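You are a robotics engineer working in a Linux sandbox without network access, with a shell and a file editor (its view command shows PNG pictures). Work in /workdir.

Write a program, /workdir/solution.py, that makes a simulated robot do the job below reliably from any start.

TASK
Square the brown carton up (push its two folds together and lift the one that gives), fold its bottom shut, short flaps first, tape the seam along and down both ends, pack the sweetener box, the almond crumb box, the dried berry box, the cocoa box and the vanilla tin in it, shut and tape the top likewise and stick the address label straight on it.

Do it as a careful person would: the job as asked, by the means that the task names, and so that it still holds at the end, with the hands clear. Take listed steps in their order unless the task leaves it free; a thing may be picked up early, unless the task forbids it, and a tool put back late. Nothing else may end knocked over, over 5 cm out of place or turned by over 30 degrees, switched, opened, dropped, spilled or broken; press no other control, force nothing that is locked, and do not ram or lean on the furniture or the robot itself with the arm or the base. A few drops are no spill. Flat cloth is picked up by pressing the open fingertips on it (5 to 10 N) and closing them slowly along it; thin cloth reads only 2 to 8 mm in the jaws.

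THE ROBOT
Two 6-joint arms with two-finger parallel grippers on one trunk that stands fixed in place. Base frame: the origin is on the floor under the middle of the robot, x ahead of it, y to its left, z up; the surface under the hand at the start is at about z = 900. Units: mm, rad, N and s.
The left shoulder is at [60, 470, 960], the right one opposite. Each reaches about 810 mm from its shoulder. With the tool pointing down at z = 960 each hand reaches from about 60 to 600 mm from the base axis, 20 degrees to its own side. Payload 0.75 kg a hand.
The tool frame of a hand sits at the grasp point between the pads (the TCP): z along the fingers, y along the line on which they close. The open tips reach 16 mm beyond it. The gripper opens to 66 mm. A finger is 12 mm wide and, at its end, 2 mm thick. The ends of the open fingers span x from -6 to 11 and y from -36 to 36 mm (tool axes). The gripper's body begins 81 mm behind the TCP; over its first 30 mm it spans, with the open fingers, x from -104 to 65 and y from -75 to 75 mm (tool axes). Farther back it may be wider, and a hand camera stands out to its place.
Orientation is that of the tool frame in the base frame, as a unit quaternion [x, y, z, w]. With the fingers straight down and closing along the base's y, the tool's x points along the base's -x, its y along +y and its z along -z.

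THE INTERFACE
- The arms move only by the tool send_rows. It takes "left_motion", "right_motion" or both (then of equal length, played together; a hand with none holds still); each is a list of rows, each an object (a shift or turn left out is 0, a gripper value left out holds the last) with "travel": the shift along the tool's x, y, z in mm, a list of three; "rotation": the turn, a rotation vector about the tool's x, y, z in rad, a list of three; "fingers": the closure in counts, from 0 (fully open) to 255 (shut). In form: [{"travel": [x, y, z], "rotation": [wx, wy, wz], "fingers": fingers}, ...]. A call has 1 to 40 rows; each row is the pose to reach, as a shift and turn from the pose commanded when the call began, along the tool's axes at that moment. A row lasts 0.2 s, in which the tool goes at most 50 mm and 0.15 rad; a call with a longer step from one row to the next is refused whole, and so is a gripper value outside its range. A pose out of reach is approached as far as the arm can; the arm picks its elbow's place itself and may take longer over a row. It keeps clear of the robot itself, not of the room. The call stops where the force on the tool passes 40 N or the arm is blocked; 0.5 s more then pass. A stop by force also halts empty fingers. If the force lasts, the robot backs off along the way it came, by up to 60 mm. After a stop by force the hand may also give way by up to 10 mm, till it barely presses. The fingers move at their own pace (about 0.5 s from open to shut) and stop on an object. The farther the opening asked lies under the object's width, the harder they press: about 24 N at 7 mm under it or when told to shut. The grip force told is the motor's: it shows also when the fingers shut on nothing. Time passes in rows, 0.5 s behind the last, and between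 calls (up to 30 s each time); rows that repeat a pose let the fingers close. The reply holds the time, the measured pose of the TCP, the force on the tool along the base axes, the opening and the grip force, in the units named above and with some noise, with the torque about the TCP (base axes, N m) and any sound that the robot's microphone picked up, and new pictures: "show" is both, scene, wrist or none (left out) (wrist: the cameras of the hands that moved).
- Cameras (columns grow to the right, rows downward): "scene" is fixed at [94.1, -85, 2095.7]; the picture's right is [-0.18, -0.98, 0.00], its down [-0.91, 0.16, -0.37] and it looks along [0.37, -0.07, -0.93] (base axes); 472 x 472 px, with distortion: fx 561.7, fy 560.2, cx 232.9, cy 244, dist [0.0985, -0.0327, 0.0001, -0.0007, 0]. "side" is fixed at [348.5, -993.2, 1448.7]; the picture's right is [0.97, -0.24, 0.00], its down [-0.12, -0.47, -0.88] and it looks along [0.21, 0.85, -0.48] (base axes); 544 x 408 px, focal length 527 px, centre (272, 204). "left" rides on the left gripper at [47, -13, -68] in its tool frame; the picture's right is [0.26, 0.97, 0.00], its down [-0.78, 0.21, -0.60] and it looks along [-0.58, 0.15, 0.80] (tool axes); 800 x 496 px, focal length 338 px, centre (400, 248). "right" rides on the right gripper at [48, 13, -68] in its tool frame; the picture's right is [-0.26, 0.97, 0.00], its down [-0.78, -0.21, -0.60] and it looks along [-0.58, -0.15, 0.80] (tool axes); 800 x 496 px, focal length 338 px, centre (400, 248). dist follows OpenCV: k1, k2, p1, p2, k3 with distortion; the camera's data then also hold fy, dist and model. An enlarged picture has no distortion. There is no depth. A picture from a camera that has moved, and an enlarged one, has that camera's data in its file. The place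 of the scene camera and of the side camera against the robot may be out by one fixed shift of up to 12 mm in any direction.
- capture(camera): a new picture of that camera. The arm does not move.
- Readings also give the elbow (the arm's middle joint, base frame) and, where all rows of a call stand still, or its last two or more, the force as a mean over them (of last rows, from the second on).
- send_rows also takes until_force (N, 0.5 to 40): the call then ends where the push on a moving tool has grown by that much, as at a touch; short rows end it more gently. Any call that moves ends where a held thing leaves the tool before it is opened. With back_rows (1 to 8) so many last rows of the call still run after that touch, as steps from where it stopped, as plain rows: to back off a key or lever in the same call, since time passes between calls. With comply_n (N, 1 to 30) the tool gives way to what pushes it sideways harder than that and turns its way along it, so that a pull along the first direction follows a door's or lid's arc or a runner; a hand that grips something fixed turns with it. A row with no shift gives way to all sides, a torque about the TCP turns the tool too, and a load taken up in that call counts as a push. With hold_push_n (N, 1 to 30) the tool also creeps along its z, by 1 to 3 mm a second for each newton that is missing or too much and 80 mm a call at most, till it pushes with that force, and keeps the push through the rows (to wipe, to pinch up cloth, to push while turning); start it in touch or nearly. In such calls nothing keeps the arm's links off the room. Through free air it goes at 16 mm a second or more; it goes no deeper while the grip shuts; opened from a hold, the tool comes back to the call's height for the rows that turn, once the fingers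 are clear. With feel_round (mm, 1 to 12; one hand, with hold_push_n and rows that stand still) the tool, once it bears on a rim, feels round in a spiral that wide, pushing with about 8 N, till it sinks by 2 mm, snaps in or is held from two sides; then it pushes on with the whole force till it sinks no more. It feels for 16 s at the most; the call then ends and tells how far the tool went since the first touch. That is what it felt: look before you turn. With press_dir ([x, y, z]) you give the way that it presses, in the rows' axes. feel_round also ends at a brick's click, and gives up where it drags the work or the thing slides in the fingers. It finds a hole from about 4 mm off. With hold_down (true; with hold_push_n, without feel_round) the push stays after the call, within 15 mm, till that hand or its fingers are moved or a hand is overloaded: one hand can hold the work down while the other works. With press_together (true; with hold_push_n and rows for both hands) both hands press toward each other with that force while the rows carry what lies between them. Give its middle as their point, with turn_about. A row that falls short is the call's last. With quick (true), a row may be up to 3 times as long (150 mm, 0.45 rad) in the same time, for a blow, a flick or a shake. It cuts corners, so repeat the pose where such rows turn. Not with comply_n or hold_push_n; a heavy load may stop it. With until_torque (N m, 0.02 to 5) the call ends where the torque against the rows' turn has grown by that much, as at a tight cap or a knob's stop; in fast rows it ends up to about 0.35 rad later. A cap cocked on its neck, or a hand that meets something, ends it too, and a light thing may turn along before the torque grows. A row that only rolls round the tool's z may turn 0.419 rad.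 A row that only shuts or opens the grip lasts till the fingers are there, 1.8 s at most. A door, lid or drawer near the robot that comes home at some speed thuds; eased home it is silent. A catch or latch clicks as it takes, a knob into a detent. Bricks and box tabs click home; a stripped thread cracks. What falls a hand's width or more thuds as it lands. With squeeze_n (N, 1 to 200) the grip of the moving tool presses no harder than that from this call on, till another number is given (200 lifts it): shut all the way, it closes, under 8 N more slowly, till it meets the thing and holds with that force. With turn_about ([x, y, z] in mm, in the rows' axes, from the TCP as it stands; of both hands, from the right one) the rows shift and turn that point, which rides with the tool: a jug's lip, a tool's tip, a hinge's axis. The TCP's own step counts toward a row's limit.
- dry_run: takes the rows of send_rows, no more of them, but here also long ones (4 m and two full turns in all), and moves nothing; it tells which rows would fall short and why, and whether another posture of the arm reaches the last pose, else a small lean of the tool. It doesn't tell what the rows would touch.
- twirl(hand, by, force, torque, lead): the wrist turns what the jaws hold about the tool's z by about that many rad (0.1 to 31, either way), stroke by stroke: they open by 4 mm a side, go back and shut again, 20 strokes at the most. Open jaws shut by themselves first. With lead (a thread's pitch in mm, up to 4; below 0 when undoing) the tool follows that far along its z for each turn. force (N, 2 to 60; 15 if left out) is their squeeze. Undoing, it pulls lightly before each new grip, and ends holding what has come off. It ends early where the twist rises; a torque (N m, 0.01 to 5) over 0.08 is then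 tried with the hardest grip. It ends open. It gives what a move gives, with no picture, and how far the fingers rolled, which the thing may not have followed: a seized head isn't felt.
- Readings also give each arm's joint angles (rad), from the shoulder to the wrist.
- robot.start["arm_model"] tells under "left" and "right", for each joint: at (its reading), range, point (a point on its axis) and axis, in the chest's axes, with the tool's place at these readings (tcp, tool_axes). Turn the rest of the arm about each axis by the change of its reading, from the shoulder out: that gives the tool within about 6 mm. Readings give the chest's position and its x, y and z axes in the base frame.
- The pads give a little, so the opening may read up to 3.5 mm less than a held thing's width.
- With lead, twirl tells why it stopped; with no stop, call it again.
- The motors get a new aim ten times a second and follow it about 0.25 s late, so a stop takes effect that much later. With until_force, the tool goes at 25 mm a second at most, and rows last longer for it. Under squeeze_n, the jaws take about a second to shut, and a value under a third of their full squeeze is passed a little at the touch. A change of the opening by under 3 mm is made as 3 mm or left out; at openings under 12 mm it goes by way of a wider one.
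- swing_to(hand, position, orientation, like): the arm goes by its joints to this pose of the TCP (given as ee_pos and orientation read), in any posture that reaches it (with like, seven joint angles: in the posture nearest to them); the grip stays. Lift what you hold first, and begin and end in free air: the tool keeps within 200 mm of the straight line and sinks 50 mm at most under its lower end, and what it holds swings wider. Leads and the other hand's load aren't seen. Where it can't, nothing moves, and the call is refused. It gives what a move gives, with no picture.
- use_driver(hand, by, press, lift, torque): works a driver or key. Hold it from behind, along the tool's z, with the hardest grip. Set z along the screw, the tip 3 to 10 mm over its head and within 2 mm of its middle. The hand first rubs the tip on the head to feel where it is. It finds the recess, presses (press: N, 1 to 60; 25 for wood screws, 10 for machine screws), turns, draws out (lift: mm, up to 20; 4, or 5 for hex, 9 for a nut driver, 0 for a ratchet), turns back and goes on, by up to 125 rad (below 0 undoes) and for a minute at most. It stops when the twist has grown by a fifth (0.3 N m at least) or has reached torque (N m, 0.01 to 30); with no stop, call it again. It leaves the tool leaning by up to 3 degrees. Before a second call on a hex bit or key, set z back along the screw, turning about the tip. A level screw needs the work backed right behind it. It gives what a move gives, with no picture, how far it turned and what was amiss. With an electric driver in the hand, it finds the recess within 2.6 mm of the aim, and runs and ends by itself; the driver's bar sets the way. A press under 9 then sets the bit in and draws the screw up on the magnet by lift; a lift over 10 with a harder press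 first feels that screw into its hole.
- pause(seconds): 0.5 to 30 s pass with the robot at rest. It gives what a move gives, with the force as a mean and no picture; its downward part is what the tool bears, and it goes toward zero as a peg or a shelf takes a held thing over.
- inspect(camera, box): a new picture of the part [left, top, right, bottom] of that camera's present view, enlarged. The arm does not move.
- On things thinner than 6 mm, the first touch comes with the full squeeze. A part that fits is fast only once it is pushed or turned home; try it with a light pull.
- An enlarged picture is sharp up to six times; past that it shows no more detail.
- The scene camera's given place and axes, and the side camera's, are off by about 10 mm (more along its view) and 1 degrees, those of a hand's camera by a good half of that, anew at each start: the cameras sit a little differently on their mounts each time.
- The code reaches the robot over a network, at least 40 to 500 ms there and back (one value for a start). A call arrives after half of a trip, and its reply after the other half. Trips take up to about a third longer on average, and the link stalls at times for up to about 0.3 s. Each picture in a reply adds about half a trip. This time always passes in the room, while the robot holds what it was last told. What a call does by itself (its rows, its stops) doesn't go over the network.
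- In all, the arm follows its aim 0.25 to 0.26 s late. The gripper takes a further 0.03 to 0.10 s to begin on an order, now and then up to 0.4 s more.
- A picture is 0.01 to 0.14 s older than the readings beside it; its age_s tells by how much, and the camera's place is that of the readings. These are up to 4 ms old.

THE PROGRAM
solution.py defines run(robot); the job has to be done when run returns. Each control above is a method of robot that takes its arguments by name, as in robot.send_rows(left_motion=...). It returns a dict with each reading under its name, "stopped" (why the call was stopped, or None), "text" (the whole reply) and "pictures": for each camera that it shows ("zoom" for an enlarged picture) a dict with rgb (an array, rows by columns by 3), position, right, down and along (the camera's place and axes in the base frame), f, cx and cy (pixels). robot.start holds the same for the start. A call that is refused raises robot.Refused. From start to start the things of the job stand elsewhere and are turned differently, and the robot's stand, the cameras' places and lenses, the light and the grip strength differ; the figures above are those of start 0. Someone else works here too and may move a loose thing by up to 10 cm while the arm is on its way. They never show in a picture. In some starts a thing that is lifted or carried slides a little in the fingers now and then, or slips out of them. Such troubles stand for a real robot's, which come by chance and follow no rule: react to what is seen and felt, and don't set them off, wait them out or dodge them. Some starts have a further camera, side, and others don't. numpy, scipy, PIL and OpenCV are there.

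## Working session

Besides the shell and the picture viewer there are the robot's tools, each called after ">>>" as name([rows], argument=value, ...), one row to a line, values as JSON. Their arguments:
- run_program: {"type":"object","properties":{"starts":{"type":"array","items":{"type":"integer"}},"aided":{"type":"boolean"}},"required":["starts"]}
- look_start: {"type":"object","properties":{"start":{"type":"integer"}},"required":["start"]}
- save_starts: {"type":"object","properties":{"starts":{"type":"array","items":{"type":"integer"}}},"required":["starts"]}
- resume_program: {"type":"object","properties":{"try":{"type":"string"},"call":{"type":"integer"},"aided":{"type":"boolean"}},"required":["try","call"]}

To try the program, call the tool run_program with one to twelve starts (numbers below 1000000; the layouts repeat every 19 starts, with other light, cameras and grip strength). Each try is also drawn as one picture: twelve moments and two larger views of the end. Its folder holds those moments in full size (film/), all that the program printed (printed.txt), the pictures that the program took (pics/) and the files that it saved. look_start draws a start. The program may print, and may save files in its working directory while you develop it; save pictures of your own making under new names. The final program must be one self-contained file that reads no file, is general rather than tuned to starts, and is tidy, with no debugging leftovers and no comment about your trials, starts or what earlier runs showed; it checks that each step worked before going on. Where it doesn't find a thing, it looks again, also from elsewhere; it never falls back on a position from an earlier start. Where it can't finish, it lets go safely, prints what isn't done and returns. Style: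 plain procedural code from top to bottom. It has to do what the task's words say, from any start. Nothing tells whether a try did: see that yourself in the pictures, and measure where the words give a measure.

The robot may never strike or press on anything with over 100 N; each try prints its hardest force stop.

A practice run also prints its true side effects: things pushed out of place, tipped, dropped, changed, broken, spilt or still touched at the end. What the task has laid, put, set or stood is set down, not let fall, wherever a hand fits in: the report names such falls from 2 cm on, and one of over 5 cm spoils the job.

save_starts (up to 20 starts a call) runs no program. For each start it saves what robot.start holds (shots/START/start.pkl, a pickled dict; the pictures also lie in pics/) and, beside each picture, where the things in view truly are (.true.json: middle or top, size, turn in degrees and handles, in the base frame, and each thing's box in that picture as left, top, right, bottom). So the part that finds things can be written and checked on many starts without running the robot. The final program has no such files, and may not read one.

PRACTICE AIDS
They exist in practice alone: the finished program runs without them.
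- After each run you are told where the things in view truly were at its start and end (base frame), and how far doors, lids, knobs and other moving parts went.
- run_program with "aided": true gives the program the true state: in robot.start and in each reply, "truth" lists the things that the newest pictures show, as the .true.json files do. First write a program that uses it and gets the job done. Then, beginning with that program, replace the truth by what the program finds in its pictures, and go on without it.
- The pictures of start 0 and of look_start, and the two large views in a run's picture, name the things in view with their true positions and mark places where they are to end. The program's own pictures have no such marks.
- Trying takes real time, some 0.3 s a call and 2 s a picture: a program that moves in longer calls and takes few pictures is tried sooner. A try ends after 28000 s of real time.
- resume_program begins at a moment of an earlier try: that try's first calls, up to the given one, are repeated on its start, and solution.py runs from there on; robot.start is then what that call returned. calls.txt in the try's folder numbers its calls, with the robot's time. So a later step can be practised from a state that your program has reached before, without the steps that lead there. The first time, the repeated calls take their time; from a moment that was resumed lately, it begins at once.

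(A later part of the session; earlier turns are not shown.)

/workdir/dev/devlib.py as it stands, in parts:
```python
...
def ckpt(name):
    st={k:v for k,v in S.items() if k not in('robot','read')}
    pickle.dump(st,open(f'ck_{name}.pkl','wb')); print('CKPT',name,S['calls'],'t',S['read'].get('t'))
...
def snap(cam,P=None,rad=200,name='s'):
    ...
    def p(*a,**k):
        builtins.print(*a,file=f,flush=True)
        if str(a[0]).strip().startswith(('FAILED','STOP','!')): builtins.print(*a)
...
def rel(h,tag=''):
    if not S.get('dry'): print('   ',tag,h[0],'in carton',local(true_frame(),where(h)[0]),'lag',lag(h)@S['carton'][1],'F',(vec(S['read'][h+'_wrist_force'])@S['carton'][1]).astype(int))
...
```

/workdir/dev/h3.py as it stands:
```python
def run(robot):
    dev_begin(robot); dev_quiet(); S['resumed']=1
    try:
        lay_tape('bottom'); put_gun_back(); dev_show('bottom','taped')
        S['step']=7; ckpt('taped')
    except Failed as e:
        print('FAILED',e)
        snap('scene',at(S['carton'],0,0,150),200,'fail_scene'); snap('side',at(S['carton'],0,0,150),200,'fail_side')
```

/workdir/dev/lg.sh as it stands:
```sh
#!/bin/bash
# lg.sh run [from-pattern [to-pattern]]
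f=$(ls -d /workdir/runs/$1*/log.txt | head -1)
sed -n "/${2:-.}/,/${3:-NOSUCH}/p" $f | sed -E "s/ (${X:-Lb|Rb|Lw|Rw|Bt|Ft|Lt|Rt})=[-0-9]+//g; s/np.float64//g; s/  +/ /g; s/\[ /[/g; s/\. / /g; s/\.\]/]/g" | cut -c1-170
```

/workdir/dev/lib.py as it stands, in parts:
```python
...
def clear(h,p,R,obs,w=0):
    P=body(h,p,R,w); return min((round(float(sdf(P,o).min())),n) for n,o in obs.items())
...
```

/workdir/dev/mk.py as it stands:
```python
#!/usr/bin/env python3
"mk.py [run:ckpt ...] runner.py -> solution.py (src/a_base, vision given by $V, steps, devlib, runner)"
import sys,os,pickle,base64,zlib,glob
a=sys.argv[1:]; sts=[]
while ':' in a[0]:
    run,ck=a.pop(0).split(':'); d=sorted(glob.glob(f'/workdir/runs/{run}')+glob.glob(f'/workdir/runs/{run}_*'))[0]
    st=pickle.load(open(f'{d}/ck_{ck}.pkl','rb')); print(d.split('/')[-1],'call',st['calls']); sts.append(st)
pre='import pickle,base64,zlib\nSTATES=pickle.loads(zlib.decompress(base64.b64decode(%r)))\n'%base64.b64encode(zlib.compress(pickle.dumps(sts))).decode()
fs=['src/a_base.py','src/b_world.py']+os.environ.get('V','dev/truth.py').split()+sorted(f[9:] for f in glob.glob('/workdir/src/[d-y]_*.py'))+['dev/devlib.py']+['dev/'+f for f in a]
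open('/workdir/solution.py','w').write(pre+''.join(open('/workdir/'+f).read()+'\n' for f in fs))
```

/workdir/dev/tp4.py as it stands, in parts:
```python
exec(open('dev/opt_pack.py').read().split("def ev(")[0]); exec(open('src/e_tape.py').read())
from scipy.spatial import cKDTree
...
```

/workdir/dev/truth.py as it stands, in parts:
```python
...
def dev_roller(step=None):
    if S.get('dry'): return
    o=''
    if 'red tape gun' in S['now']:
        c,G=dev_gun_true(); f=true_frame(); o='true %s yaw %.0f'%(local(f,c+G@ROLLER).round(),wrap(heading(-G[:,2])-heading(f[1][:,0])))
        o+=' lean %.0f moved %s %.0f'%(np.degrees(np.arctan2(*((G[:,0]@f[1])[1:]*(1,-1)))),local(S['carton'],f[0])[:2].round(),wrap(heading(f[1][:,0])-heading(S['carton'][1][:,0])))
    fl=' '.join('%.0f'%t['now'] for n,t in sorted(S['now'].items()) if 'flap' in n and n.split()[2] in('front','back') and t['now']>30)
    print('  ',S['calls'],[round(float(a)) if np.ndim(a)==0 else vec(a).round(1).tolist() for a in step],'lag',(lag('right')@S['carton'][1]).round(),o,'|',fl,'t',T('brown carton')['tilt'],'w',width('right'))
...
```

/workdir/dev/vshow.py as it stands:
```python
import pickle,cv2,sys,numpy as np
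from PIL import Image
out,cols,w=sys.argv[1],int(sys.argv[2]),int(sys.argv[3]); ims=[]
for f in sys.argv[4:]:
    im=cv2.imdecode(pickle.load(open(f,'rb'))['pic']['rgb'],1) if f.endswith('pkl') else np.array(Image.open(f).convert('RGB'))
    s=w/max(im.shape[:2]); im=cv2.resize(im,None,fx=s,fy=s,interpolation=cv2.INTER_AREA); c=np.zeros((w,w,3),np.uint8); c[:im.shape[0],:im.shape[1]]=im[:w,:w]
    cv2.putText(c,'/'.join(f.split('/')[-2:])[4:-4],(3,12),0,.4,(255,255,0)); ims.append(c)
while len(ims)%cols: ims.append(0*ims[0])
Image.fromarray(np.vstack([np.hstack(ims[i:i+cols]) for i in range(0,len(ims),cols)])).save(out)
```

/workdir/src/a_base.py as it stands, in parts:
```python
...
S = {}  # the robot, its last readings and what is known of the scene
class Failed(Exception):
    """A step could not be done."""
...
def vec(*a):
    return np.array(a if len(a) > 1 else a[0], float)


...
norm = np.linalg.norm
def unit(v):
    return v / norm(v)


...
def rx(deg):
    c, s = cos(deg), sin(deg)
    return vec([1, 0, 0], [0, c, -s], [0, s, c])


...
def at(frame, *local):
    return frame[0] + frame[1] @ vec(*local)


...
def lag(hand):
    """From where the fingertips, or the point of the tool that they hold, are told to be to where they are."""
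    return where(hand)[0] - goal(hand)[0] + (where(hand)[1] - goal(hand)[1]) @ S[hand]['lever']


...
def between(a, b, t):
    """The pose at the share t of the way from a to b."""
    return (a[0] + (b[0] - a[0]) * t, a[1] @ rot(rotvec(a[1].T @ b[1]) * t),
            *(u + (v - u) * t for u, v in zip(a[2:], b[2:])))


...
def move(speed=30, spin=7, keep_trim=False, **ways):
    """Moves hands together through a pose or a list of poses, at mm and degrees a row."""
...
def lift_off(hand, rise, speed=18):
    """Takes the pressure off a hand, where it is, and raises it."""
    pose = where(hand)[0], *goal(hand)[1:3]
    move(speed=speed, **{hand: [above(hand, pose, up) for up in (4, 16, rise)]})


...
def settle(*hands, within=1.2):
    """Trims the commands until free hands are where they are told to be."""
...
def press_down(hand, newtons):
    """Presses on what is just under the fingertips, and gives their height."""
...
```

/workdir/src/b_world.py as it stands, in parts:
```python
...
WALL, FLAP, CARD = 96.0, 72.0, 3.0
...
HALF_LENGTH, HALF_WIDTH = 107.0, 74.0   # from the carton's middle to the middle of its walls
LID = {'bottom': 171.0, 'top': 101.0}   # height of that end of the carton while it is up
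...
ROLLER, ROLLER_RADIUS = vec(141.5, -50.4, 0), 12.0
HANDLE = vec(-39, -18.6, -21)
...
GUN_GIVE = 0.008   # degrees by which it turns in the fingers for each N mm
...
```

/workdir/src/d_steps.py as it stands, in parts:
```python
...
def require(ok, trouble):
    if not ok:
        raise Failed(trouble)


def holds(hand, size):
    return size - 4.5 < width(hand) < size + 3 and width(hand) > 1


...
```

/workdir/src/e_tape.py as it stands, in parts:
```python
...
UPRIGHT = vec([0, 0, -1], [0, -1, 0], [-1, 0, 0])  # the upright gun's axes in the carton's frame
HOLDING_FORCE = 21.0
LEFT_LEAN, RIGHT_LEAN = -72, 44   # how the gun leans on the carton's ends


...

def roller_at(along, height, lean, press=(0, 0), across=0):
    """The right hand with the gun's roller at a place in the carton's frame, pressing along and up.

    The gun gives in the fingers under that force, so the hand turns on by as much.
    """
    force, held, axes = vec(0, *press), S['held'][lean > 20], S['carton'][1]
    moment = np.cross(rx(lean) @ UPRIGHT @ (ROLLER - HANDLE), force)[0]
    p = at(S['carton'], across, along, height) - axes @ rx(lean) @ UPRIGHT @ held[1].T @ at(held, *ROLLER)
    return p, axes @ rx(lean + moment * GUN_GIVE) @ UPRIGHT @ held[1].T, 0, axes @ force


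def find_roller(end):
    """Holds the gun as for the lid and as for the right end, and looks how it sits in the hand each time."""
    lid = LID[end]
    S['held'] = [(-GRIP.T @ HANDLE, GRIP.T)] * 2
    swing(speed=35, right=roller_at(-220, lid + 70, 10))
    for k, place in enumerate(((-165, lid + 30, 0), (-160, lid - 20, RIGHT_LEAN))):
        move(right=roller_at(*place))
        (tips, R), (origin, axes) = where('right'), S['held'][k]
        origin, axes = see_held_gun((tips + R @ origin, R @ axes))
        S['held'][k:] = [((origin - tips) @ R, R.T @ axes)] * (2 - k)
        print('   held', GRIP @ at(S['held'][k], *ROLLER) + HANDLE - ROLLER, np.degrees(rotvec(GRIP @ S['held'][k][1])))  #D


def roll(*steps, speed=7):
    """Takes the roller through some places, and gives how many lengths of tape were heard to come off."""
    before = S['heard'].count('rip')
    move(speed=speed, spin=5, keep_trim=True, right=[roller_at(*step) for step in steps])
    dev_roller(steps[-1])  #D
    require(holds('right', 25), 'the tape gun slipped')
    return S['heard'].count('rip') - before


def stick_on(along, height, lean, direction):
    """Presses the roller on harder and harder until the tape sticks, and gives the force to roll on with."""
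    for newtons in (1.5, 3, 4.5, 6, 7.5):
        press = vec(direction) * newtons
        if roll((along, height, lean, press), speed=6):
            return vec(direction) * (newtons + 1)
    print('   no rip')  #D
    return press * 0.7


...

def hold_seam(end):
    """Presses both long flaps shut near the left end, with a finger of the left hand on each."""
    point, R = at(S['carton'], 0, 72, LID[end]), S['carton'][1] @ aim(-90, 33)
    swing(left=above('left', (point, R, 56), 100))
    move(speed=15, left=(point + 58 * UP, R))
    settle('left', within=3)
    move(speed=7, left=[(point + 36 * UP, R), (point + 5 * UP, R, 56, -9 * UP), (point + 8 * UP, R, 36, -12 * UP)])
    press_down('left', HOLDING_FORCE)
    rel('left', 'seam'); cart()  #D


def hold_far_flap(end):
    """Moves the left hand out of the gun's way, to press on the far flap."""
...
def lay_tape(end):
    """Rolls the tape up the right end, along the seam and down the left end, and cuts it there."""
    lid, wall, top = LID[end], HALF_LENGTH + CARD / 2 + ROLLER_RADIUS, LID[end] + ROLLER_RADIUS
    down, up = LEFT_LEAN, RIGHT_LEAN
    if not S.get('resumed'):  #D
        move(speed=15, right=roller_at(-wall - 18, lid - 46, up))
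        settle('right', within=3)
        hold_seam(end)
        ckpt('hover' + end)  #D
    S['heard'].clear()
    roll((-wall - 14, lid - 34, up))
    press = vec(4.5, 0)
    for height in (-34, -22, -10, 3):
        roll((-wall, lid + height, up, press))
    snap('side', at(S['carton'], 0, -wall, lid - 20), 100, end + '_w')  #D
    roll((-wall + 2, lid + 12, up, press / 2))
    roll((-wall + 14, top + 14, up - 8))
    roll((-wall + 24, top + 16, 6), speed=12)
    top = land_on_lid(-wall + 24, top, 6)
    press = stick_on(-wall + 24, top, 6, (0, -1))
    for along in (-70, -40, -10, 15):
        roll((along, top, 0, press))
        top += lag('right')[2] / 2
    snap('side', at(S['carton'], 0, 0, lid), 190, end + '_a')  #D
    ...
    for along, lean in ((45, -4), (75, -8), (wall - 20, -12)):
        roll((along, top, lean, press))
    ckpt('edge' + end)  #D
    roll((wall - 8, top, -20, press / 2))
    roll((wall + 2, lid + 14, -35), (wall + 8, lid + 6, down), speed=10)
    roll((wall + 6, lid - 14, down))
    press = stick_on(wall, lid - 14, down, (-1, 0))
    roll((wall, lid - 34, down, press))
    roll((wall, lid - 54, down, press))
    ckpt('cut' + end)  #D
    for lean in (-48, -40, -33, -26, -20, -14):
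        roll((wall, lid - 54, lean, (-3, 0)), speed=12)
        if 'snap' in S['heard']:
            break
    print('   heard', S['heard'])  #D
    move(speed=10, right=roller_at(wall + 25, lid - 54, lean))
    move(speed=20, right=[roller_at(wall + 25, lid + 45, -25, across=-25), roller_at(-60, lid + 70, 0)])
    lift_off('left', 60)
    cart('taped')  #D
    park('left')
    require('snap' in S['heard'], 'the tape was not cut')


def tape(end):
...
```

>>> resume_program(try="073_start15", call=199, aided=true)

```text
start 15: the program ran to its end; ended at 510 s after 37 calls; force stops 1, the hardest at 41 N; side effects: parcel back is still touched; parcel gun is still touched; parcel left is still touched; parcel vanilla is still touched; picture: runs/075_start15/film.png
truly, at the start (base frame, mm): brown carton middle [474.0, -295.0, 902.0], turned -90.0 degrees; sweetener box middle [560.0, 20.0, 932.0], turned -90.0 degrees; brown carton inside top [432.0, -295.0, 976.0], turned -90.0 degrees; almond crumb box middle [560.0, -60.0, 932.0], turned -90.0 degrees; dried berry box middle [385.0, 75.0, 931.0], turned -90.0 degrees; cocoa box middle [385.0, 165.0, 931.0], turned -90.0 degrees; vanilla tin middle [400.0, -20.0, 934.0], turned -90.0 degrees; address label middle [521.0, 150.0, 989.0], turned -90.0 degrees; brown carton left bottom flap middle [393.0, -262.0, 908.0], turned to 0.0 degrees (shut 90.0, open 0.0); beater middle [656.0, 659.0, 1045.0], turned 1.0 degrees; brown carton front bottom flap middle [389.0, -295.0, 902.0], turned to 0.0 degrees (shut 90.0, open 0.0); brown carton left wall middle [474.0, -262.0, 908.0], turned to 2.0 degrees (shut 90.0, open 0.0); brown carton back bottom flap middle [389.0, -440.0, 911.0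], turned to 0.0 degrees (shut 90.0, open 0.0); brown carton right bottom flap middle [393.0, -473.0, 904.0], turned to -0.0 degrees (shut 90.0, open 0.0); brown carton left top flap middle [556.0, -262.0, 908.0], turned to 0.0 degrees (shut 90.0, open 0.0); steel mixing bowl middle [723.0, 554.0, 973.0], turned -90.0 degrees
truly, at the end (base frame, mm): brown carton middle [235.0, -144.0, 1044.0], turned -91.0 degrees; sweetener box middle [561.0, 22.0, 932.0], turned -90.0 degrees; brown carton inside top [308.0, -128.0, 1085.0], turned -91.0 degrees; almond crumb box middle [562.0, -58.0, 932.0], turned -90.0 degrees; dried berry box middle [386.0, 76.0, 931.0], turned -90.0 degrees; cocoa box middle [385.0, 166.0, 931.0], turned -90.0 degrees; address label middle [521.0, 152.0, 989.0], turned -90.0 degrees; brown carton back top flap middle [386.0, -183.0, 973.0], turned to 0.3 degrees (shut 90.0, open 0.0); brown carton back wall middle [384.0, -150.0, 1052.0], turned to 92.7 degrees (shut 90.0, open 0.0); red tape gun middle [373.0, -248.0, 1220.0], turned -124.0 degrees; brown carton left top flap middle [313.0, -84.0, 934.0], turned to 7.5 degrees (shut 90.0, open 0.0); brown carton left wall middle [311.0, -49.0, 1007.0], turned to 87.3 degrees (shut 90.0, open 0.0); brown carton back bottom flap middle [345.0, -132.0, 1095.0], turned to 90.2 degrees (shut 90.0, open 0.0); brown carton left bottom flap middle [307.0, -66.0, 1060.0], turned to 92.3 degrees (shut 90.0, open 0.0); brown carton right bottom flap middle [309.0, -196.0, 1113.0], turned to 94.2 degrees (shut 90.0, open 0.0); brown carton front bottom flap middle [271.0, -126.0, 1090.0], turned to 90.2 degrees (shut 90.0, open 0.0)
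truly, parts that move: brown carton left bottom flap turns from 90 (shut) to 0 (open) degrees: 0 at the start, 0 to 92.3 on the way, 92.3 at the end; brown carton front bottom flap turns from 90 (shut) to 0 (open) degrees: 0 at the start, 0 to 90.4 on the way, 90.2 at the end; brown carton left wall turns from 90 (shut) to 0 (open) degrees: 2 at the start, 2 to 87.3 on the way, 87.3 at the end; brown carton back bottom flap turns from 90 (shut) to 0 (open) degrees: 0 at the start, 0 to 90.4 on the way, 90.2 at the end; brown carton right bottom flap turns from 90 (shut) to 0 (open) degrees: -0 at the start, -0 to 94.3 on the way, 94.2 at the end; brown carton left top flap turns from 90 (shut) to 0 (open) degrees: 0 at the start, 0 to 7.5 on the way, 7.5 at the end; brown carton back wall turns from 90 (shut) to 0 (open) degrees: 92.7 at the start, 92.7 to 92.7 on the way, 92.7 at the end; brown carton back top flap turns from 90 (shut) to 0 (open) degrees: 1 at the start, 0.3 to 1.5 on the way, 0.3 at the end
  STOP 232 stopped in row 2 (left hand): the force on the tool passed its limit at 41 N (the readings are from after the stop); the commanded pose is now the measured one
FAILED the tape gun slipped
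```

```bash
cd /workdir; dev/lg.sh 075; ls runs/075*/ runs/075*/film; python3 dev/vshow.py pics/m.png 2 700 runs/075*/bottom_w.png runs/075*/bottom_a.png runs/075*/fail_side.png runs/075*/fail_scene.png
```

```text
 200 [-134, 137, 44] lag [0 -0 1] true [-3 -138 126] yaw 0 lean 44 moved [-1 3] 0 | 90 90 t 90 w 21.8
 HEARD 201 rip
 201 [-120, 137, 44, [4.5, 0.0]] lag [-2 2 1] true [-5 -121 127] yaw 1 lean 45 moved [-1 3] -0 | 90 90 t 90 w 21.9
 HEARD 202 rip
 202 [-120, 149, 44, [4.5, 0.0]] lag [-4 4 3] true [-8 -120 139] yaw 2 lean 44 moved [-1 3] -0 | 90 90 t 90 w 21.9
 203 [-120, 161, 44, [4.5, 0.0]] lag [-5 5 6] true [-8 -120 154] yaw 1 lean 44 moved [-1 3] 0 | 90 90 t 90 w 21.9
 204 [-120, 174, 44, [4.5, 0.0]] lag [-5 6 6] true [-6 -120 167] yaw 1 lean 44 moved [-2 4] -0 | 90 90 t 90 w 22.1
 206 [-118, 183, 44, [2.2, 0.0]] lag [-3 8 8] true [-6 -119 173] yaw 3 lean 42 moved [-1 3] -0 | 90 90 t 90 w 22.1
 207 [-106, 197, 36] lag [0 0 4] true [-1 -120 182] yaw 1 lean 33 moved [-1 3] -0 | 90 90 t 90 w 22.1
 208 [-96, 199, 6] lag [-2 1 4] true [-2 -112 191] yaw 0 lean 2 moved [-1 3] -0 | 90 90 t 90 w 21.9
 209 [-96, 197, 6] lag [-2 -1 3] true [1 -114 189] yaw -0 lean 2 moved [-1 3] -0 | 90 90 t 90 w 21.9
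 210 [-96, 192, 6] lag [-1 1 3] true [1 -113 183] yaw -0 lean 2 moved [-1 3] -0 | 90 90 t 90 w 21.9
 211 [-96, 187, 6] lag [-1 -0 4] true [-1 -112 180] yaw -0 lean 2 moved [-1 3] -0 | 90 90 t 90 w 21.9
 212 [-96, 182, 6] lag [-1 -3 5] true [0 -114 176] yaw -0 lean 2 moved [-1 3] -0 | 90 90 t 90 w 21.9
 HEARD 213 rip
 213 [-96, 177, 6] lag [-1 -5 7] true [-0 -116 174] yaw -0 lean 1 moved [-1 3] -0 | 90 90 t 90 w 21.9
 214 [-96, 184, 6, [0.0, -1.5]] lag [-5 -3 1] true [-5 -117 174] yaw 0 lean 1 moved [-1 3] -0 | 90 90 t 90 w 21.9
 215 [-96, 184, 6, [0.0, -3.0]] lag [-6 -2 0] true [-8 -118 172] yaw 0 lean 1 moved [-1 3] -0 | 90 90 t 90 w 21.9
 216 [-96, 184, 6, [0.0, -4.5]] lag [-5 -1 -0] true [-6 -120 171] yaw 0 lean -0 moved [-1 3] -0 | 90 90 t 90 w 21.9
 217 [-96, 184, 6, [0.0, -6.0]] lag [-7 -3 -3] true [-7 -124 169] yaw 0 lean -1 moved [-1 3] -0 | 90 90 t 90 w 21.9
 218 [-96, 184, 6, [0.0, -7.5]] lag [-9 -3 -6] true [-7 -124 166] yaw 0 lean -1 moved [-1 3] -0 | 90 90 t 90 w 21.9
 no rip
 HEARD 219 rip
 219 [-70, 184, 0, [0.0, -5.2]] lag [-10 -21 -8] true [-8 -118 168] yaw -1 lean -8 moved [-1 5] -0 | 90 90 t 90 w 22.1
 220 [-40, 180, 0, [0.0, -5.2]] lag [-9 -34 -9] true [-7 -117 164] yaw -1 lean -13 moved [-1 8] -0 | 90 90 t 90 w 22.7
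 221 [-10, 176, 0, [0.0, -5.2]] lag [-8 -43 -8] true [-10 -117 164] yaw -2 lean -18 moved [-2 15] -1 | 90 90 t 90 w 24.3
 222 [15, 172, 0, [0.0, -5.2]] lag [-5 -53 -2] true [-7 -116 169] yaw -2 lean -21 moved [-5 21] -2 | 90 90 t 90 w 25.8
 224 let go C[251 -169 1038] y-87 t89 Bb=90 Bw=93 Fb=90
 STOP 232 stopped in row 2 (left hand): the force on the tool passed its limit at 41 N (the readings are from after the stop); the commanded pose is now the measured one
 HEARD 233 snap
 far flap l in carton [94.5 29.8 73.4] lag [10.7 2.4 2.6] F [2 2 30]
 233 C[243 -168 1041] y-87 t89 Bb=90 Bw=93 Fb=90
 234 [45, 171, -4, [0.0, -5.2]] lag [-10 -12 -5] true [2 -116 184] yaw 27 lean -25 moved [-26 112] -36 | 90 90 t 88 w 19.0
FAILED the tape gun slipped
runs/075_start15/:
bottom_a.png
bottom_w.png
calls.txt
fail_scene.png
fail_side.png
film
film.png
log.txt
pics
printed.txt
solution.py

runs/075_start15/film:
00_456s.png
01_456s.png
02_480s.png
03_480s.png
04_480s.png
05_480s.png
06_506s.png
07_506s.png
08_506s.png
09_506s.png
10_510s.png
11_510s.png
```

View /workdir/pics/m.png

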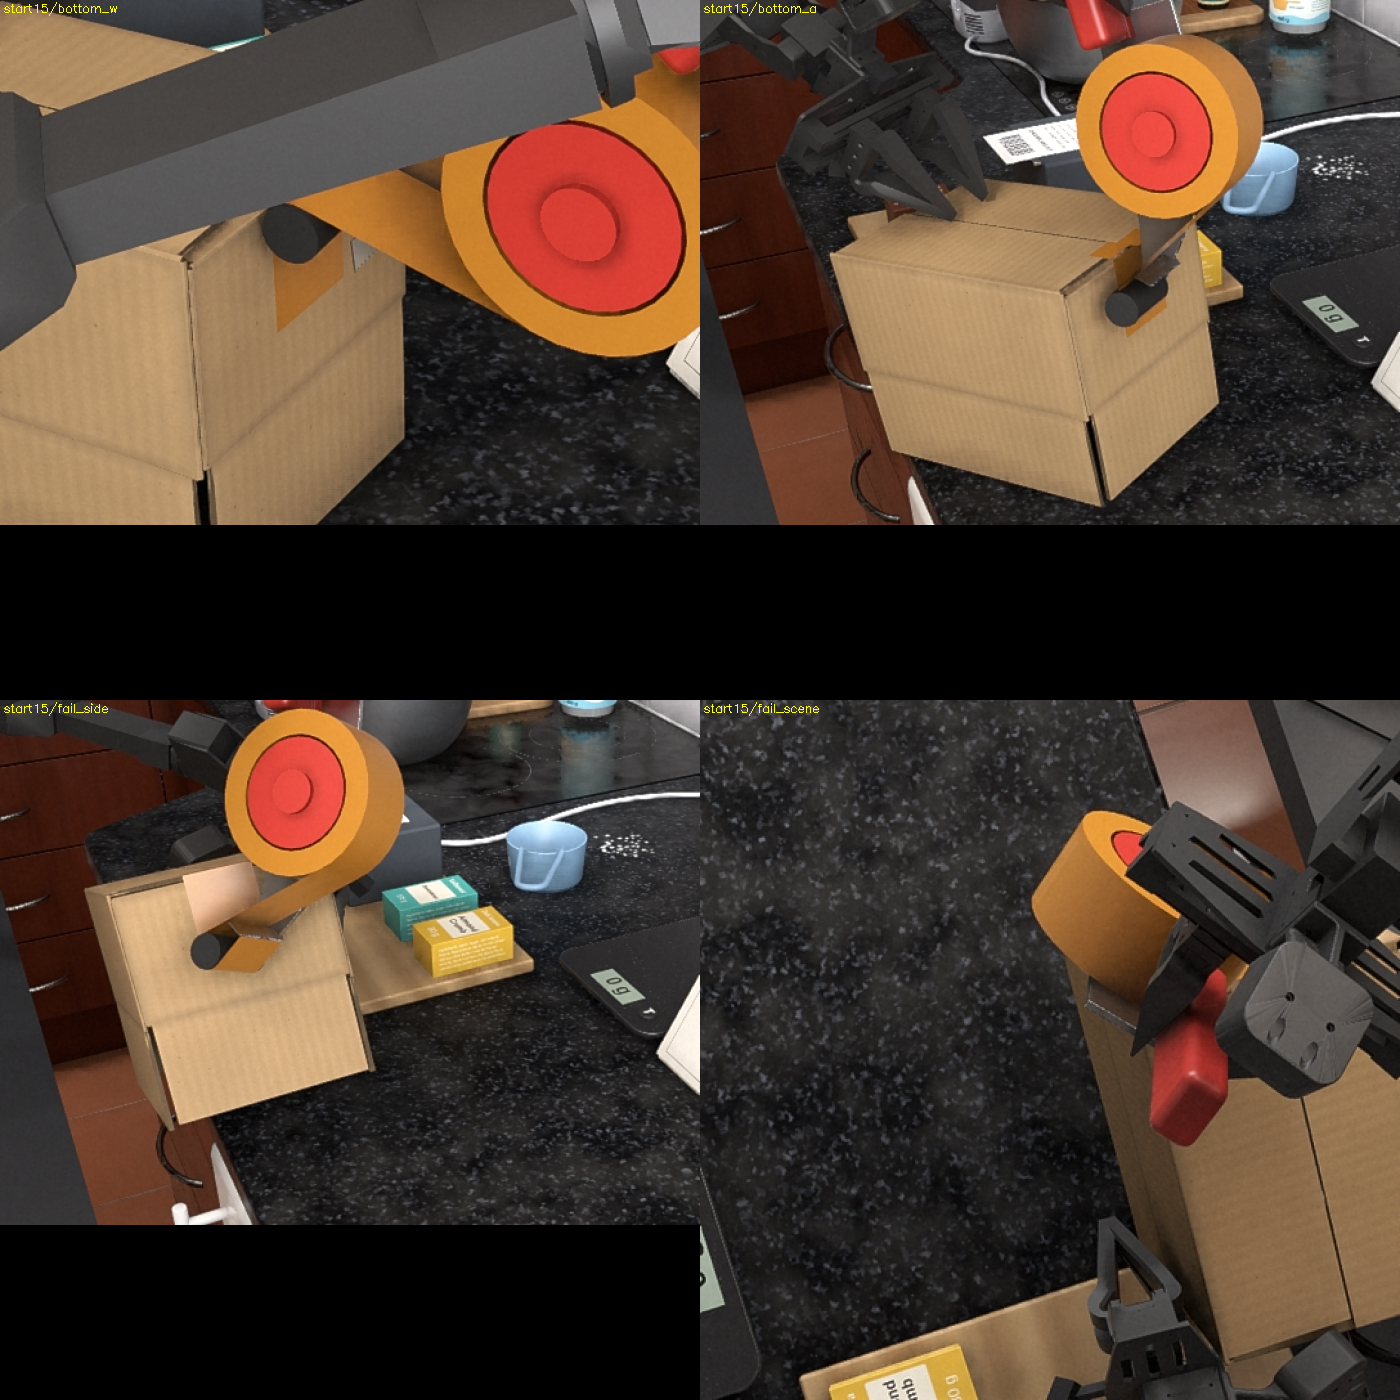

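```bash
cd /workdir && python3 - <<'E'
s=open('src/e_tape.py').read()
a=s.index("def stick_on"); b=s.index("def hold_seam")
s=s[:a]+'''def touch_with_roller(along, height, lean, direction, pull):
    """Brings the roller up to the carton till the tape sticks or the hand stays behind, and gives that place."""
    direction, free = vec(direction), None
    for step in range(-12, 45, 4):
        place = vec(along, height) + step * direction
        stuck = roll((*place, lean, pull))
        behind = -(lag('right') @ S['carton'][1])[1:] @ direction
        free = behind if free is None else free
        if stuck or behind - free > 5:
            return place - direction * max(behind, free + 2)
    raise Failed('the tape gun missed the carton')


def roll_on(places, lean, direction, pull):
    """Rolls the tape on from place to place, and once more with more force where it isn't heard to come off."""
    direction, newtons, offset = vec(direction), 5.0, 0
    for last, place in zip(places, places[1:]):
        for again in (False, True):
            way = [(*(p[:2] + offset * direction), p[2], newtons * direction + pull) for p in (last, place)[not again:]]
            stuck = roll(*way)
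            behind = -(lag('right') @ S['carton'][1])[1:]
            require(norm(behind) < 22, 'the tape gun is caught')
            offset -= behind @ direction / 2
            if stuck or newtons > 7:
                break
            newtons += 1.5
    return place[:2] + offset * direction


'''+s[b:]
a=s.index("    roll((-wall + 2, lid + 12"); b=s.index("    print('   heard'")
s=s[:a]+'''    roll((-wall, lid + 20, up, press))
    roll((-wall + 20, top + 16, up - 12, PULL))
    roll((-wall + 40, top + 18, 8, PULL), speed=12)
    along, top = touch_with_roller(-wall + 40, top + 2, 8, (0, -1), PULL)
    top = roll_on([vec(along, top, 8)] + [vec(a, top, 2) for a in (-50, -20, 12)], 0, (0, -1), PULL)[1]
    snap('side', at(S['carton'], 0, 0, lid), 190, end + '_a')  #D
    hold_far_flap(end)
    ckpt('far' + end)  #D
    top = roll_on([vec(a, top, lean) for a, lean in ((12, 2), (42, -4), (72, -8), (102, -12))], 0, (0, -1), PULL)[1]
    ckpt('edge' + end)  #D
    roll((wall, top, -20, PULL + (0, -3)))
    roll((wall + 14, top, -35), (wall + 22, lid + 4, down), (wall + 22, lid - 14, down), speed=10)
    wall, height = touch_with_roller(wall + 8, lid - 14, down, (-1, 0), (0, -2))
    for height in (lid - 14, lid - 30, lid - 46):
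        roll((wall, height, down, (-5, -2)))
    ckpt('cut' + end)  #D
    snap('side', at(S['carton'], 0, 0, lid), 190, end + '_b')  #D
    for lean in (-58, -48, -40, -33, -26, -20, -14):
        roll((wall, lid - 46, lean, (-3, 0)), speed=12)
        if 'snap' in S['heard']:
            break
'''+s[b:].replace("lid - 54","lid - 46")
s=s.replace("HOLDING_FORCE = 21.0\n","HOLDING_FORCE = 21.0\nPULL = vec(2, 0)                  # the force that draws the tape off its roll, along and up\n")
s=s.replace("""    press_down('left', HOLDING_FORCE)
    rel('left', 'far flap')""","""    press_down('left', HOLDING_FORCE - 4)
    rel('left', 'far flap')""")
open('src/e_tape.py','w').write(s)
E
python3 dev/mk.py 073_start15:hoverbottom h3.py
```

```text
073_start15 call 199
```

>>> resume_program(try="073_start15", call=199, aided=true)

```text
start 15: the program crashed; ended at 474 s after 14 calls; force stops 0; side effects: parcel back bottom is still touched; parcel front bottom is still touched; parcel gun is still touched; picture: runs/076_start15/film.png
truly, at the start (base frame, mm): brown carton middle [474.0, -295.0, 902.0], turned -90.0 degrees; sweetener box middle [560.0, 20.0, 932.0], turned -90.0 degrees; brown carton inside top [432.0, -295.0, 976.0], turned -90.0 degrees; almond crumb box middle [560.0, -60.0, 932.0], turned -90.0 degrees; dried berry box middle [385.0, 75.0, 931.0], turned -90.0 degrees; cocoa box middle [385.0, 165.0, 931.0], turned -90.0 degrees; vanilla tin middle [400.0, -20.0, 934.0], turned -90.0 degrees; address label middle [521.0, 150.0, 989.0], turned -90.0 degrees; brown carton left bottom flap middle [393.0, -262.0, 908.0], turned to 0.0 degrees (shut 90.0, open 0.0); beater middle [656.0, 659.0, 1045.0], turned 1.0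 degrees; brown carton front bottom flap middle [389.0, -295.0, 902.0], turned to 0.0 degrees (shut 90.0, open 0.0); brown carton left wall middle [474.0, -262.0, 908.0], turned to 2.0 degrees (shut 90.0, open 0.0); brown carton back bottom flap middle [389.0, -440.0, 911.0], turned to 0.0 degrees (shut 90.0, open 0.0); brown carton right bottom flap middle [393.0, -473.0, 904.0], turned to -0.0 degrees (shut 90.0, open 0.0); brown carton left top flap middle [556.0, -262.0, 908.0], turned to 0.0 degrees (shut 90.0, open 0.0); steel mixing bowl middle [723.0, 554.0, 973.0], turned -90.0 degrees
truly, at the end (base frame, mm): brown carton middle [331.0, -262.0, 1021.0], turned -55.0 degrees; sweetener box middle [561.0, 22.0, 932.0], turned -90.0 degrees; brown carton inside top [392.0, -219.0, 1063.0], turned -55.0 degrees; almond crumb box middle [562.0, -58.0, 932.0], turned -90.0 degrees; dried berry box middle [386.0, 76.0, 931.0], turned -90.0 degrees; cocoa box middle [385.0, 166.0, 931.0], turned -90.0 degrees; vanilla tin middle [404.0, -13.0, 934.0], turned -93.0 degrees; address label middle [521.0, 152.0, 989.0], turned -90.0 degrees; brown carton left bottom flap middle [352.0, -165.0, 1064.0], turned to 92.3 degrees (shut 90.0, open 0.0); brown carton left wall middle [332.0, -134.0, 1021.0], turned to 87.3 degrees (shut 90.0, open 0.0); red tape gun middle [473.0, -340.0, 1216.0], turned 123.0 degrees; brown carton back bottom flap middle [426.0, -203.0, 1069.0], turned to 90.4 degrees (shut 90.0, open 0.0); brown carton front bottom flap middle [361.0, -241.0, 1069.0], turned to 90.4 degrees (shut 90.0, open 0.0); brown carton back wall middle [456.0, -181.0, 1021.0], turned to 92.7 degrees (shut 90.0, open 0.0); brown carton right bottom flap middle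 [435.0, -278.0, 1063.0], turned to 94.2 degrees (shut 90.0, open 0.0); brown carton back top flap middle [455.0, -182.0, 936.0], turned to 1.0 degrees (shut 90.0, open 0.0)
truly, parts that move: brown carton left bottom flap turns from 90 (shut) to 0 (open) degrees: 0 at the start, 0 to 92.3 on the way, 92.3 at the end; brown carton front bottom flap turns from 90 (shut) to 0 (open) degrees: 0 at the start, 0 to 90.4 on the way, 90.4 at the end; brown carton left wall turns from 90 (shut) to 0 (open) degrees: 2 at the start, 2 to 87.3 on the way, 87.3 at the end; brown carton back bottom flap turns from 90 (shut) to 0 (open) degrees: 0 at the start, 0 to 90.4 on the way, 90.4 at the end; brown carton right bottom flap turns from 90 (shut) to 0 (open) degrees: -0 at the start, -0 to 94.3 on the way, 94.2 at the end; brown carton left top flap turns from 90 (shut) to 0 (open) degrees: 0 at the start, 0 to 0 on the way, 0 at the end; brown carton back wall turns from 90 (shut) to 0 (open) degrees: 92.7 at the start, 92.7 to 92.7 on the way, 92.7 at the end; brown carton back top flap turns from 90 (shut) to 0 (open) degrees: 1 at the start, 1 to 1 on the way, 1 at the end
Traceback (most recent call last):
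  File "solution.py", line 1620, in run
    lay_tape('bottom'); put_gun_back(); dev_show('bottom','taped')
    ~~~~~~~~^^^^^^^^^^
  File "solution.py", line 1254, in lay_tape
    top = roll_on([vec(along, top, 8)] + [vec(a, top, 2) for a in (-50, -20, 12)], 0, (0, -1), PULL)[1]
          ~~~~~~~^^^^^^^^^^^^^^^^^^^^^^^^^^^^^^^^^^^^^^^^^^^^^^^^^^^^^^^^^^^^^^^^^^^^^^^^^^^^^^^^^^^
  File "solution.py", line 1201, in roll_on
    stuck = roll(*way)
  File "solution.py", line 1176, in roll
    move(speed=speed, spin=5, keep_trim=True, right=[roller_at(*step) for step in steps])
                                                     ~~~~~~~~~^^^^^^^
  File "solution.py", line 1154, in roller_at
    force, held, axes = vec(0, *press), S['held'][lean > 20], S['carton'][1]
                                        ~~~~~~~~~^^^^^^^^^^^
TypeError: list indices must be integers or slices, not numpy.bool
```

```bash
cd /workdir; dev/lg.sh 076; ls runs/076*/ ; python3 dev/vshow.py pics/m.png 3 520 runs/076*/bottom_*.png runs/076*/fail_side.png runs/076*/fail_scene.png 2>/dev/null || python3 dev/vshow.py pics/m.png 3 520 $(ls runs/076*/*.png | grep -v film)
```

```text
 200 [-134, 137, 44] lag [-0 -0 1] true [-3 -138 126] yaw 0 lean 44 moved [-1 3] 0 | 90 90 t 90 w 21.8
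 HEARD 201 rip
 201 [-120, 137, 44, [4.5, 0.0]] lag [-2 1 -0] true [-7 -120 127] yaw 2 lean 45 moved [-1 3] -0 | 90 90 t 90 w 22.1
 202 [-120, 149, 44, [4.5, 0.0]] lag [-3 3 -0] true [-5 -120 136] yaw 1 lean 44 moved [-1 3] -0 | 90 90 t 90 w 21.9
 203 [-120, 161, 44, [4.5, 0.0]] lag [-3 5 4] true [-6 -120 152] yaw 1 lean 44 moved [-1 3] -0 | 90 90 t 90 w 21.9
 204 [-120, 174, 44, [4.5, 0.0]] lag [-4 6 5] true [-6 -120 167] yaw 1 lean 44 moved [-1 4] 0 | 90 90 t 90 w 21.9
 HEARD 206 rip
 206 [-120, 191, 44, [4.5, 0.0]] lag [-3 17 10] true [-2 -107 188] yaw 1 lean 44 moved [-1 3] -0 | 90 90 t 90 w 22.1
 207 [-100, 199, 32, [2.0, 0.0]] lag [-2 8 2] true [-2 -103 186] yaw 1 lean 31 moved [-1 3] -0 | 90 90 t 90 w 22.1
 208 [-80, 201, 8, [2.0, 0.0]] lag [-2 10 5] true [-1 -77 195] yaw 1 lean 8 moved [-1 3] -0 | 90 90 t 90 w 21.9
 209 [-80, 197, 8, [2.0, 0.0]] lag [-2 10 6] true [-0 -77 192] yaw 1 lean 8 moved [-1 3] -0 | 90 90 t 90 w 21.9
 210 [-80, 193, 8, [2.0, 0.0]] lag [-1 9 5] true [-1 -80 187] yaw 1 lean 7 moved [-1 3] -0 | 90 90 t 90 w 21.9
 211 [-80, 189, 8, [2.0, 0.0]] lag [-2 10 6] true [-1 -79 184] yaw 1 lean 7 moved [-1 3] -0 | 90 90 t 90 w 21.9
 212 [-80, 185, 8, [2.0, 0.0]] lag [-1 12 9] true [-0 -74 184] yaw 0 lean 8 moved [-1 3] -0 | 90 90 t 90 w 21.9
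 HEARD 213 rip
 213 [-80, 181, 8, [2.0, 0.0]] lag [-0 13 12] true [-2 -70 184] yaw 0 lean 9 moved [-1 3] -0 | 90 90 t 90 w 21.9
bottom_w.png
calls.txt
film
film.png
log.txt
pics
printed.txt
solution.py
```

```bash
cd /workdir && python3 - <<'E'
s=open('src/e_tape.py').read()
a=s.index("def roller_at"); b=s.index("def find_roller")
s=s[:a]+'''def roller_at(along, height, lean, press=(0, 0), across=0):
    """The right hand with the gun's roller at a place in the carton's frame, pressing along and up.

    The gun gives in the fingers under that force, so the hand turns on by as much.
    """
    force, axes = vec(0, *press), S['carton'][1]
    held = between(*S['held'], np.clip(lean / RIGHT_LEAN, 0, 1))
    moment = np.cross(rx(lean) @ UPRIGHT @ (ROLLER - HANDLE), force)[0]
    p = at(S['carton'], across, along, height) - axes @ rx(lean) @ UPRIGHT @ held[1].T @ at(held, *ROLLER)
    return p, axes @ rx(lean + moment * GUN_GIVE) @ UPRIGHT @ held[1].T, 0, axes @ force


'''+s[b:]
a=s.index("def roll(*steps"); b=s.index("def hold_seam")
s=s[:a]+'''def roll(along, height, lean, press=(0, 0), follow=0.0, speed=7):
    """Takes the roller to a place and gives how far it is ahead of it, along and up.

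    By the share to follow, the later places shift to where the pressed surface is felt to be.
    """
    place = vec(along, height) + S['felt']
    move(speed=speed, spin=5, keep_trim=True, right=roller_at(*place, lean, press))
    dev_roller((along, height, lean, press, S['felt']))  #D
    ahead = (lag('right') @ S['carton'][1])[1:]
    require(holds('right', 25), 'the tape gun slipped')
    require(norm(ahead) < 32, 'the tape gun is caught')
    if follow:
        S['felt'] = S['felt'] + follow * unit(vec(press)) * (ahead @ unit(vec(press)))
    return ahead


def roll_up_right_end(lid):
    """Rolls up the end wall until the roller runs over the edge, and on to the lid."""
    press = 4.5, 0
    S['felt'] = np.zeros(2)
    roll(-ROLLER_OUT - 14, lid - 42, RIGHT_LEAN)
    for height in (-42, -40, -30, -20):
        roll(-ROLLER_OUT, lid + height, RIGHT_LEAN, press, 0.8)
    for height in range(-10, 46, 7):
        ahead = roll(-ROLLER_OUT, lid + height, RIGHT_LEAN, press)
        if ahead[0] > 8:
            break
    else:
        raise Failed('the tape gun missed the edge of the lid')
    S['felt'][1] = np.clip(height + ahead[1] - ROLLER_RADIUS, -15, 22)
    roll(-ROLLER_OUT + 14, lid + ROLLER_RADIUS, 36, (2, -2.5))
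    roll(-ROLLER_OUT + 28, lid + ROLLER_RADIUS, 24, (0.5, -4.5))


def roll_along_lid(lid, *places):
    for along, lean in places:
        ahead = roll(along, lid + ROLLER_RADIUS, lean, (0, -8), 0.4)
    return ahead


def roll_down_left_end(lid):
    """Rolls off the lid's edge and down the end wall, and tips the blade onto the tape."""
    level = roll_along_lid(lid, (70, -8), (82, -12))
    for along in range(90, 150, 8):
        ahead = roll(along, lid + ROLLER_RADIUS, -16, (0, -6))
        if (ahead - level) @ (1, -1) > 8:
            break
    S['felt'][0] += np.clip(along + ahead[0] - ROLLER_OUT, -22, 22)
    ckpt('edge')  #D
    roll(ROLLER_OUT + 8, lid + 8, -30, speed=10)
    roll(ROLLER_OUT + 16, lid + 2, LEFT_LEAN, speed=10)
    roll(ROLLER_OUT + 16, lid - 14, LEFT_LEAN)
    for height in (-14, -16, -26, -38, -50):
        roll(ROLLER_OUT, lid + height, LEFT_LEAN, (-5.5, 0), 0.8)
    ckpt('cut')  #D
    snap('side', at(S['carton'], 0, 0, lid), 190, 'b%d' % lid)  #D
    for lean in (-56, -46, -39, -32, -25, -18):
        roll(ROLLER_OUT, lid - 50, lean, (-3, 0), speed=12)
        if 'snap' in S['heard']:
            break
    roll(ROLLER_OUT + 25, lid - 50, lean)


'''+s[b:]
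a=s.index("    lid, wall, top = LID[end]"); b=s.index("    lift_off('left', 60)")
s=s[:a]+'''    lid = LID[end]
    if not S.get('resumed'):  #D
        move(speed=15, right=roller_at(-ROLLER_OUT - 18, lid - 42, RIGHT_LEAN))
        settle('right', within=3)
        hold_seam(end)
        ckpt('hover' + end)  #D
    S['heard'].clear()
    roll_up_right_end(lid)
    roll_along_lid(lid, (-72, 12), (-50, 4), (-20, 0), (12, 0))
    snap('side', at(S['carton'], 0, 0, lid), 190, end + '_a')  #D
    hold_far_flap(end)
    ckpt('far' + end)  #D
    roll_along_lid(lid, (42, -4))
    roll_down_left_end(lid)
    print('   heard', S['heard'])  #D
    move(speed=20, right=[roller_at(ROLLER_OUT + 25, lid + 45, -25, across=-25), roller_at(-60, lid + 70, 0)])
'''+s[b:]
s=s.replace("PULL = vec(2, 0)                  # the force that draws the tape off its roll, along and up\n","ROLLER_OUT = HALF_LENGTH + CARD / 2 + ROLLER_RADIUS  # from the carton's middle to the roller on an end wall\n")
open('src/e_tape.py','w').write(s)
E
cat dev/dry.py; cat dev/sim.py
```

```text
"dry.py [starts]: runs ../solution.py against a kinematic stand-in; reports reach and clearance"
import sys,os,io,json,glob,pickle,contextlib,traceback,numpy as np
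from scipy.spatial.transform import Rotation as Rot
src=open('/workdir/solution.py').read(); code=compile(src,'solution.py','exec'); L=src.split('\n')
os.makedirs('/tmp/dry',exist_ok=True); os.chdir('/tmp/dry')
ALL=os.environ.get('ALL'); OLD=('pinch_upper_layer','push_folds_together','touch_down')
V='-v' in sys.argv; starts=[int(a) for a in sys.argv[1:] if a!='-v'] or [0,1,2,3,4,5,6,7,8,9,10,11,12,14,15]
def segd(a,b,c,d):
    P=a+(b-a)*np.linspace(0,1,12)[:,None]; Q=c+(d-c)*np.linspace(0,1,12)[:,None]
    return np.linalg.norm(P[:,None]-Q[None],axis=2).min()
for s in starts:
    G={}; exec(code,G); S=G['S']
    st=pickle.load(open(f'/workdir/shots/{s}/start.pkl','rb')); tr={}
    for f in glob.glob(f'/workdir/shots/{s}/pics/*.true.json'):
        t=json.load(open(f))
        for x in (t if isinstance(t,list) else t['things']): tr[x['name']]=x
    c=tr['sweetener box']['centre']
    tr.setdefault('red tape gun',{'name':'red tape gun','centre':[c[0]-92,c[1]-646,929],'yaw':0})
    st['truth']=list(tr.values()); clock=[0]
    class R:
        start=st
        class Refused(Exception): pass
        def rd(s):
            r={'text':'','stopped':None,'truth':[],'t':clock[0]}
            for h in('left','right'):
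                p,Rm,w=S[h]['goal'][:3]; r[h+'_ee_pos']=p-Rm[:,2]*16; r[h+'_orientation']=Rot.from_matrix(Rm).as_quat(); r[h+'_joint angles']=np.insert(S[h]['q'],2,0); r[h+'_grip_width']=w
            return r
        def send_rows(s,**k): clock[0]+=.9+.2*len(next(iter(k.values()))); return s.rd()
        def pause(s,seconds): clock[0]+=seconds; return s.rd()
    worst={}
    def stepname():
        names=[f.name for f in traceback.extract_stack() if f.filename=='solution.py' and f.name not in('play','move','swing','jaws','settle','park','run','<lambda>')]
        return names[-1] if names else 'run'
    def pts(h,p,Rm,w):
        P=G['hand_points'](h,w); P[:,:3]=p+P[:,:3]@Rm.T; q=G['inverse'](h,p,Rm)
        if q is not None:
            _,_,e,wr=G['forward'](h,q); P=np.vstack([P,[[*(wr+(e-wr)*t),38] for t in np.linspace(.1,1,8)]])
        return P
    def dev_path(paths):
        if 'gun' not in S: return
        nm=stepname(); n=len(next(iter(paths.values())))
        def put(k,d):
            if d<worst.get((nm,k),999): worst[nm,k]=d
        for i in sorted({*range(0,n,2),n-1}):
            P={}
            for h in('left','right'):
                p,Rm,w=G['in_full'](paths[h][i],S[h]['goal'])[:3] if h in paths else S[h]['goal'][:3]; R2=G['within_reach'](h,p,Rm); P[h]=pts(h,p,R2,w)
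                if h in paths: put(h[0]+'lean',-np.degrees(np.linalg.norm(G['rotvec'](Rm.T@R2)))*10+30)
            put('arms',(np.linalg.norm(P['left'][:,None,:3]-P['right'][None,:,:3],axis=2)-P['left'][:,None,3]-P['right'][None,:,3]).min())
            fr=[f for f,_ in traceback.walk_stack(None) if f.f_code.co_name in('pick','relay','put_in')]; but=fr[0].f_locals['name'] if fr else None
            obs=dict(zip(['table','back','board','feeder','label','gun']+[n[:5] for n in G['ITEMS'] if n in S and n!=but],G['surroundings'](but)))
            if nm in('take_gun','put_gun_back','lay_tape','roll','find_roller'): del obs['gun']
            if nm in('lay_tape','roll','find_roller') and 'right' in paths:
                p,Rm=paths['right'][i][:2]; Gm=Rm@G['GRIP'].T; o=p-Gm@G['HANDLE']
                gp=np.array([[*(o+Gm@G['vec'](37+54*np.cos(a),9+54*np.sin(a),z)),0] for a in np.arange(0,6.3,.4) for z in(-29,29)]+[[*(o+Gm@G['vec'](x,-18.6,0)),18] for x in(-140,-100,-60)]+[[*(o+Gm@G['vec'](141.5,-50.4,z)),12] for z in(-20,20)])
                for k,ob in obs.items(): put('G'+k,G['distance'](gp,ob))
                if nm=='find_roller': put('Gcarton',min(G['distance'](gp,b) for b in G['carton_blocks']('bottom' if S.get('step',0)<8 else 'top',90,52)))
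                put('Gleft%d'%(round(G['local'](S['carton'],o+Gm@G['ROLLER'])[1]/20)*20),(np.linalg.norm(P['left'][:,None,:3]-gp[None,:,:3],axis=2)-P['left'][:,None,3]-gp[None,:,3]).min())
            if 'label' in nm: del obs['label']
            for h in paths:
                for k,o in obs.items(): put(h[0]+k,G['distance'](P[h][np.r_[12:72,84:len(P[h])]],o))
    G['dev_path']=dev_path
    G['holds']=lambda *a: True
    for f in('rep','cart','tell','snap','ckpt'): G[f]=lambda *a,**k: None
    G['require']=lambda *a: None
    def low(hand,most,step=7):
        G['move'](**{hand:G['shifted'](hand,-G['UP']*most*.4)}); return G['goal'](hand)[0][2]
    G['lower_until_stopped']=low; G['land_on_lid']=lambda a,h,l:h
    if 'dry_patch' in G: G['dry_patch'](G)
    S['dry']=True; out=io.StringIO(); msg='ok'
    try:
        with contextlib.redirect_stdout(out): G['run'](R())
    except Exception as e:
        tb=[f for f in traceback.extract_tb(e.__traceback__) if f.filename=='solution.py' and f.name not in('play','move','commands','<dictcomp>','run')]
        msg='FAIL '+repr(e)[:150]+''.join('\n     '+f.name+': '+L[f.lineno-1].strip()[:110] for f in tb[-2:])+''.join('\n   '+l for l in out.getvalue().split('\n') if 'REACH' in l)
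    if V: print(out.getvalue())
    print(s,f"{S['calls']} calls {clock[0]:.0f}s",msg,' '.join(f'{a[:14]}/{b}={d:.0f}' if 'lean' not in b else f'{a[:14]}/{b}={(30-d)/10:.0f}' for (a,b),d in worst.items() if (ALL or a not in OLD) and d<(4 if 'table' in b else 22 if 'Gleft' in b else 10) and 'lean' not in b or (ALL or a not in OLD) and 'lean' in b and d<-40))
"dry check of a solution.py against a kinematic stand-in: sim.py start"
import sys,pickle,json,numpy as np,runpy,os
from scipy.spatial.transform import Rotation as Rot
os.makedirs('/tmp/dry',exist_ok=True); os.chdir('/tmp/dry')
g=runpy.run_path('/workdir/solution.py')
st=pickle.load(open(f'/workdir/shots/{sys.argv[1]}/start.pkl','rb'))
tr={}
for c in ('scene','side'):
    t=json.load(open(f'/workdir/shots/{sys.argv[1]}/pics/000_{c}.true.json'))
    for x in (t if isinstance(t,list) else t['things']): tr[x['name']]=x
st['truth']=list(tr.values())
class R:
    start=st
    class Refused(Exception): pass
    def rd(s):
        S=g['run'].__globals__['S']; r={'text':'','stopped':None,'truth':[]}
        for h in('left','right'):
            p,Rm=S['goal'][h]; r[h+'_ee_pos']=p; r[h+'_orientation']=Rot.from_matrix(Rm).as_quat(); r[h+'_joint angles']=np.insert(S['q'][h],2,0)
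        return r
    def send_rows(s,**k): return s.rd()
    def swing_to(s,**k): return s.rd()
    def pause(s,**k): return s.rd()
    def capture(s,camera): return {'pictures':{camera:st['pictures'][camera]}}
    def inspect(s,camera,box): return {'pictures':{'zoom':st['pictures'][camera]}}
G=g['run'].__globals__
G['touch']=lambda *a,**k: True
G['rep']=G['cart']=lambda *a,**k: None
g['run'](R()); print('dry ok')
```

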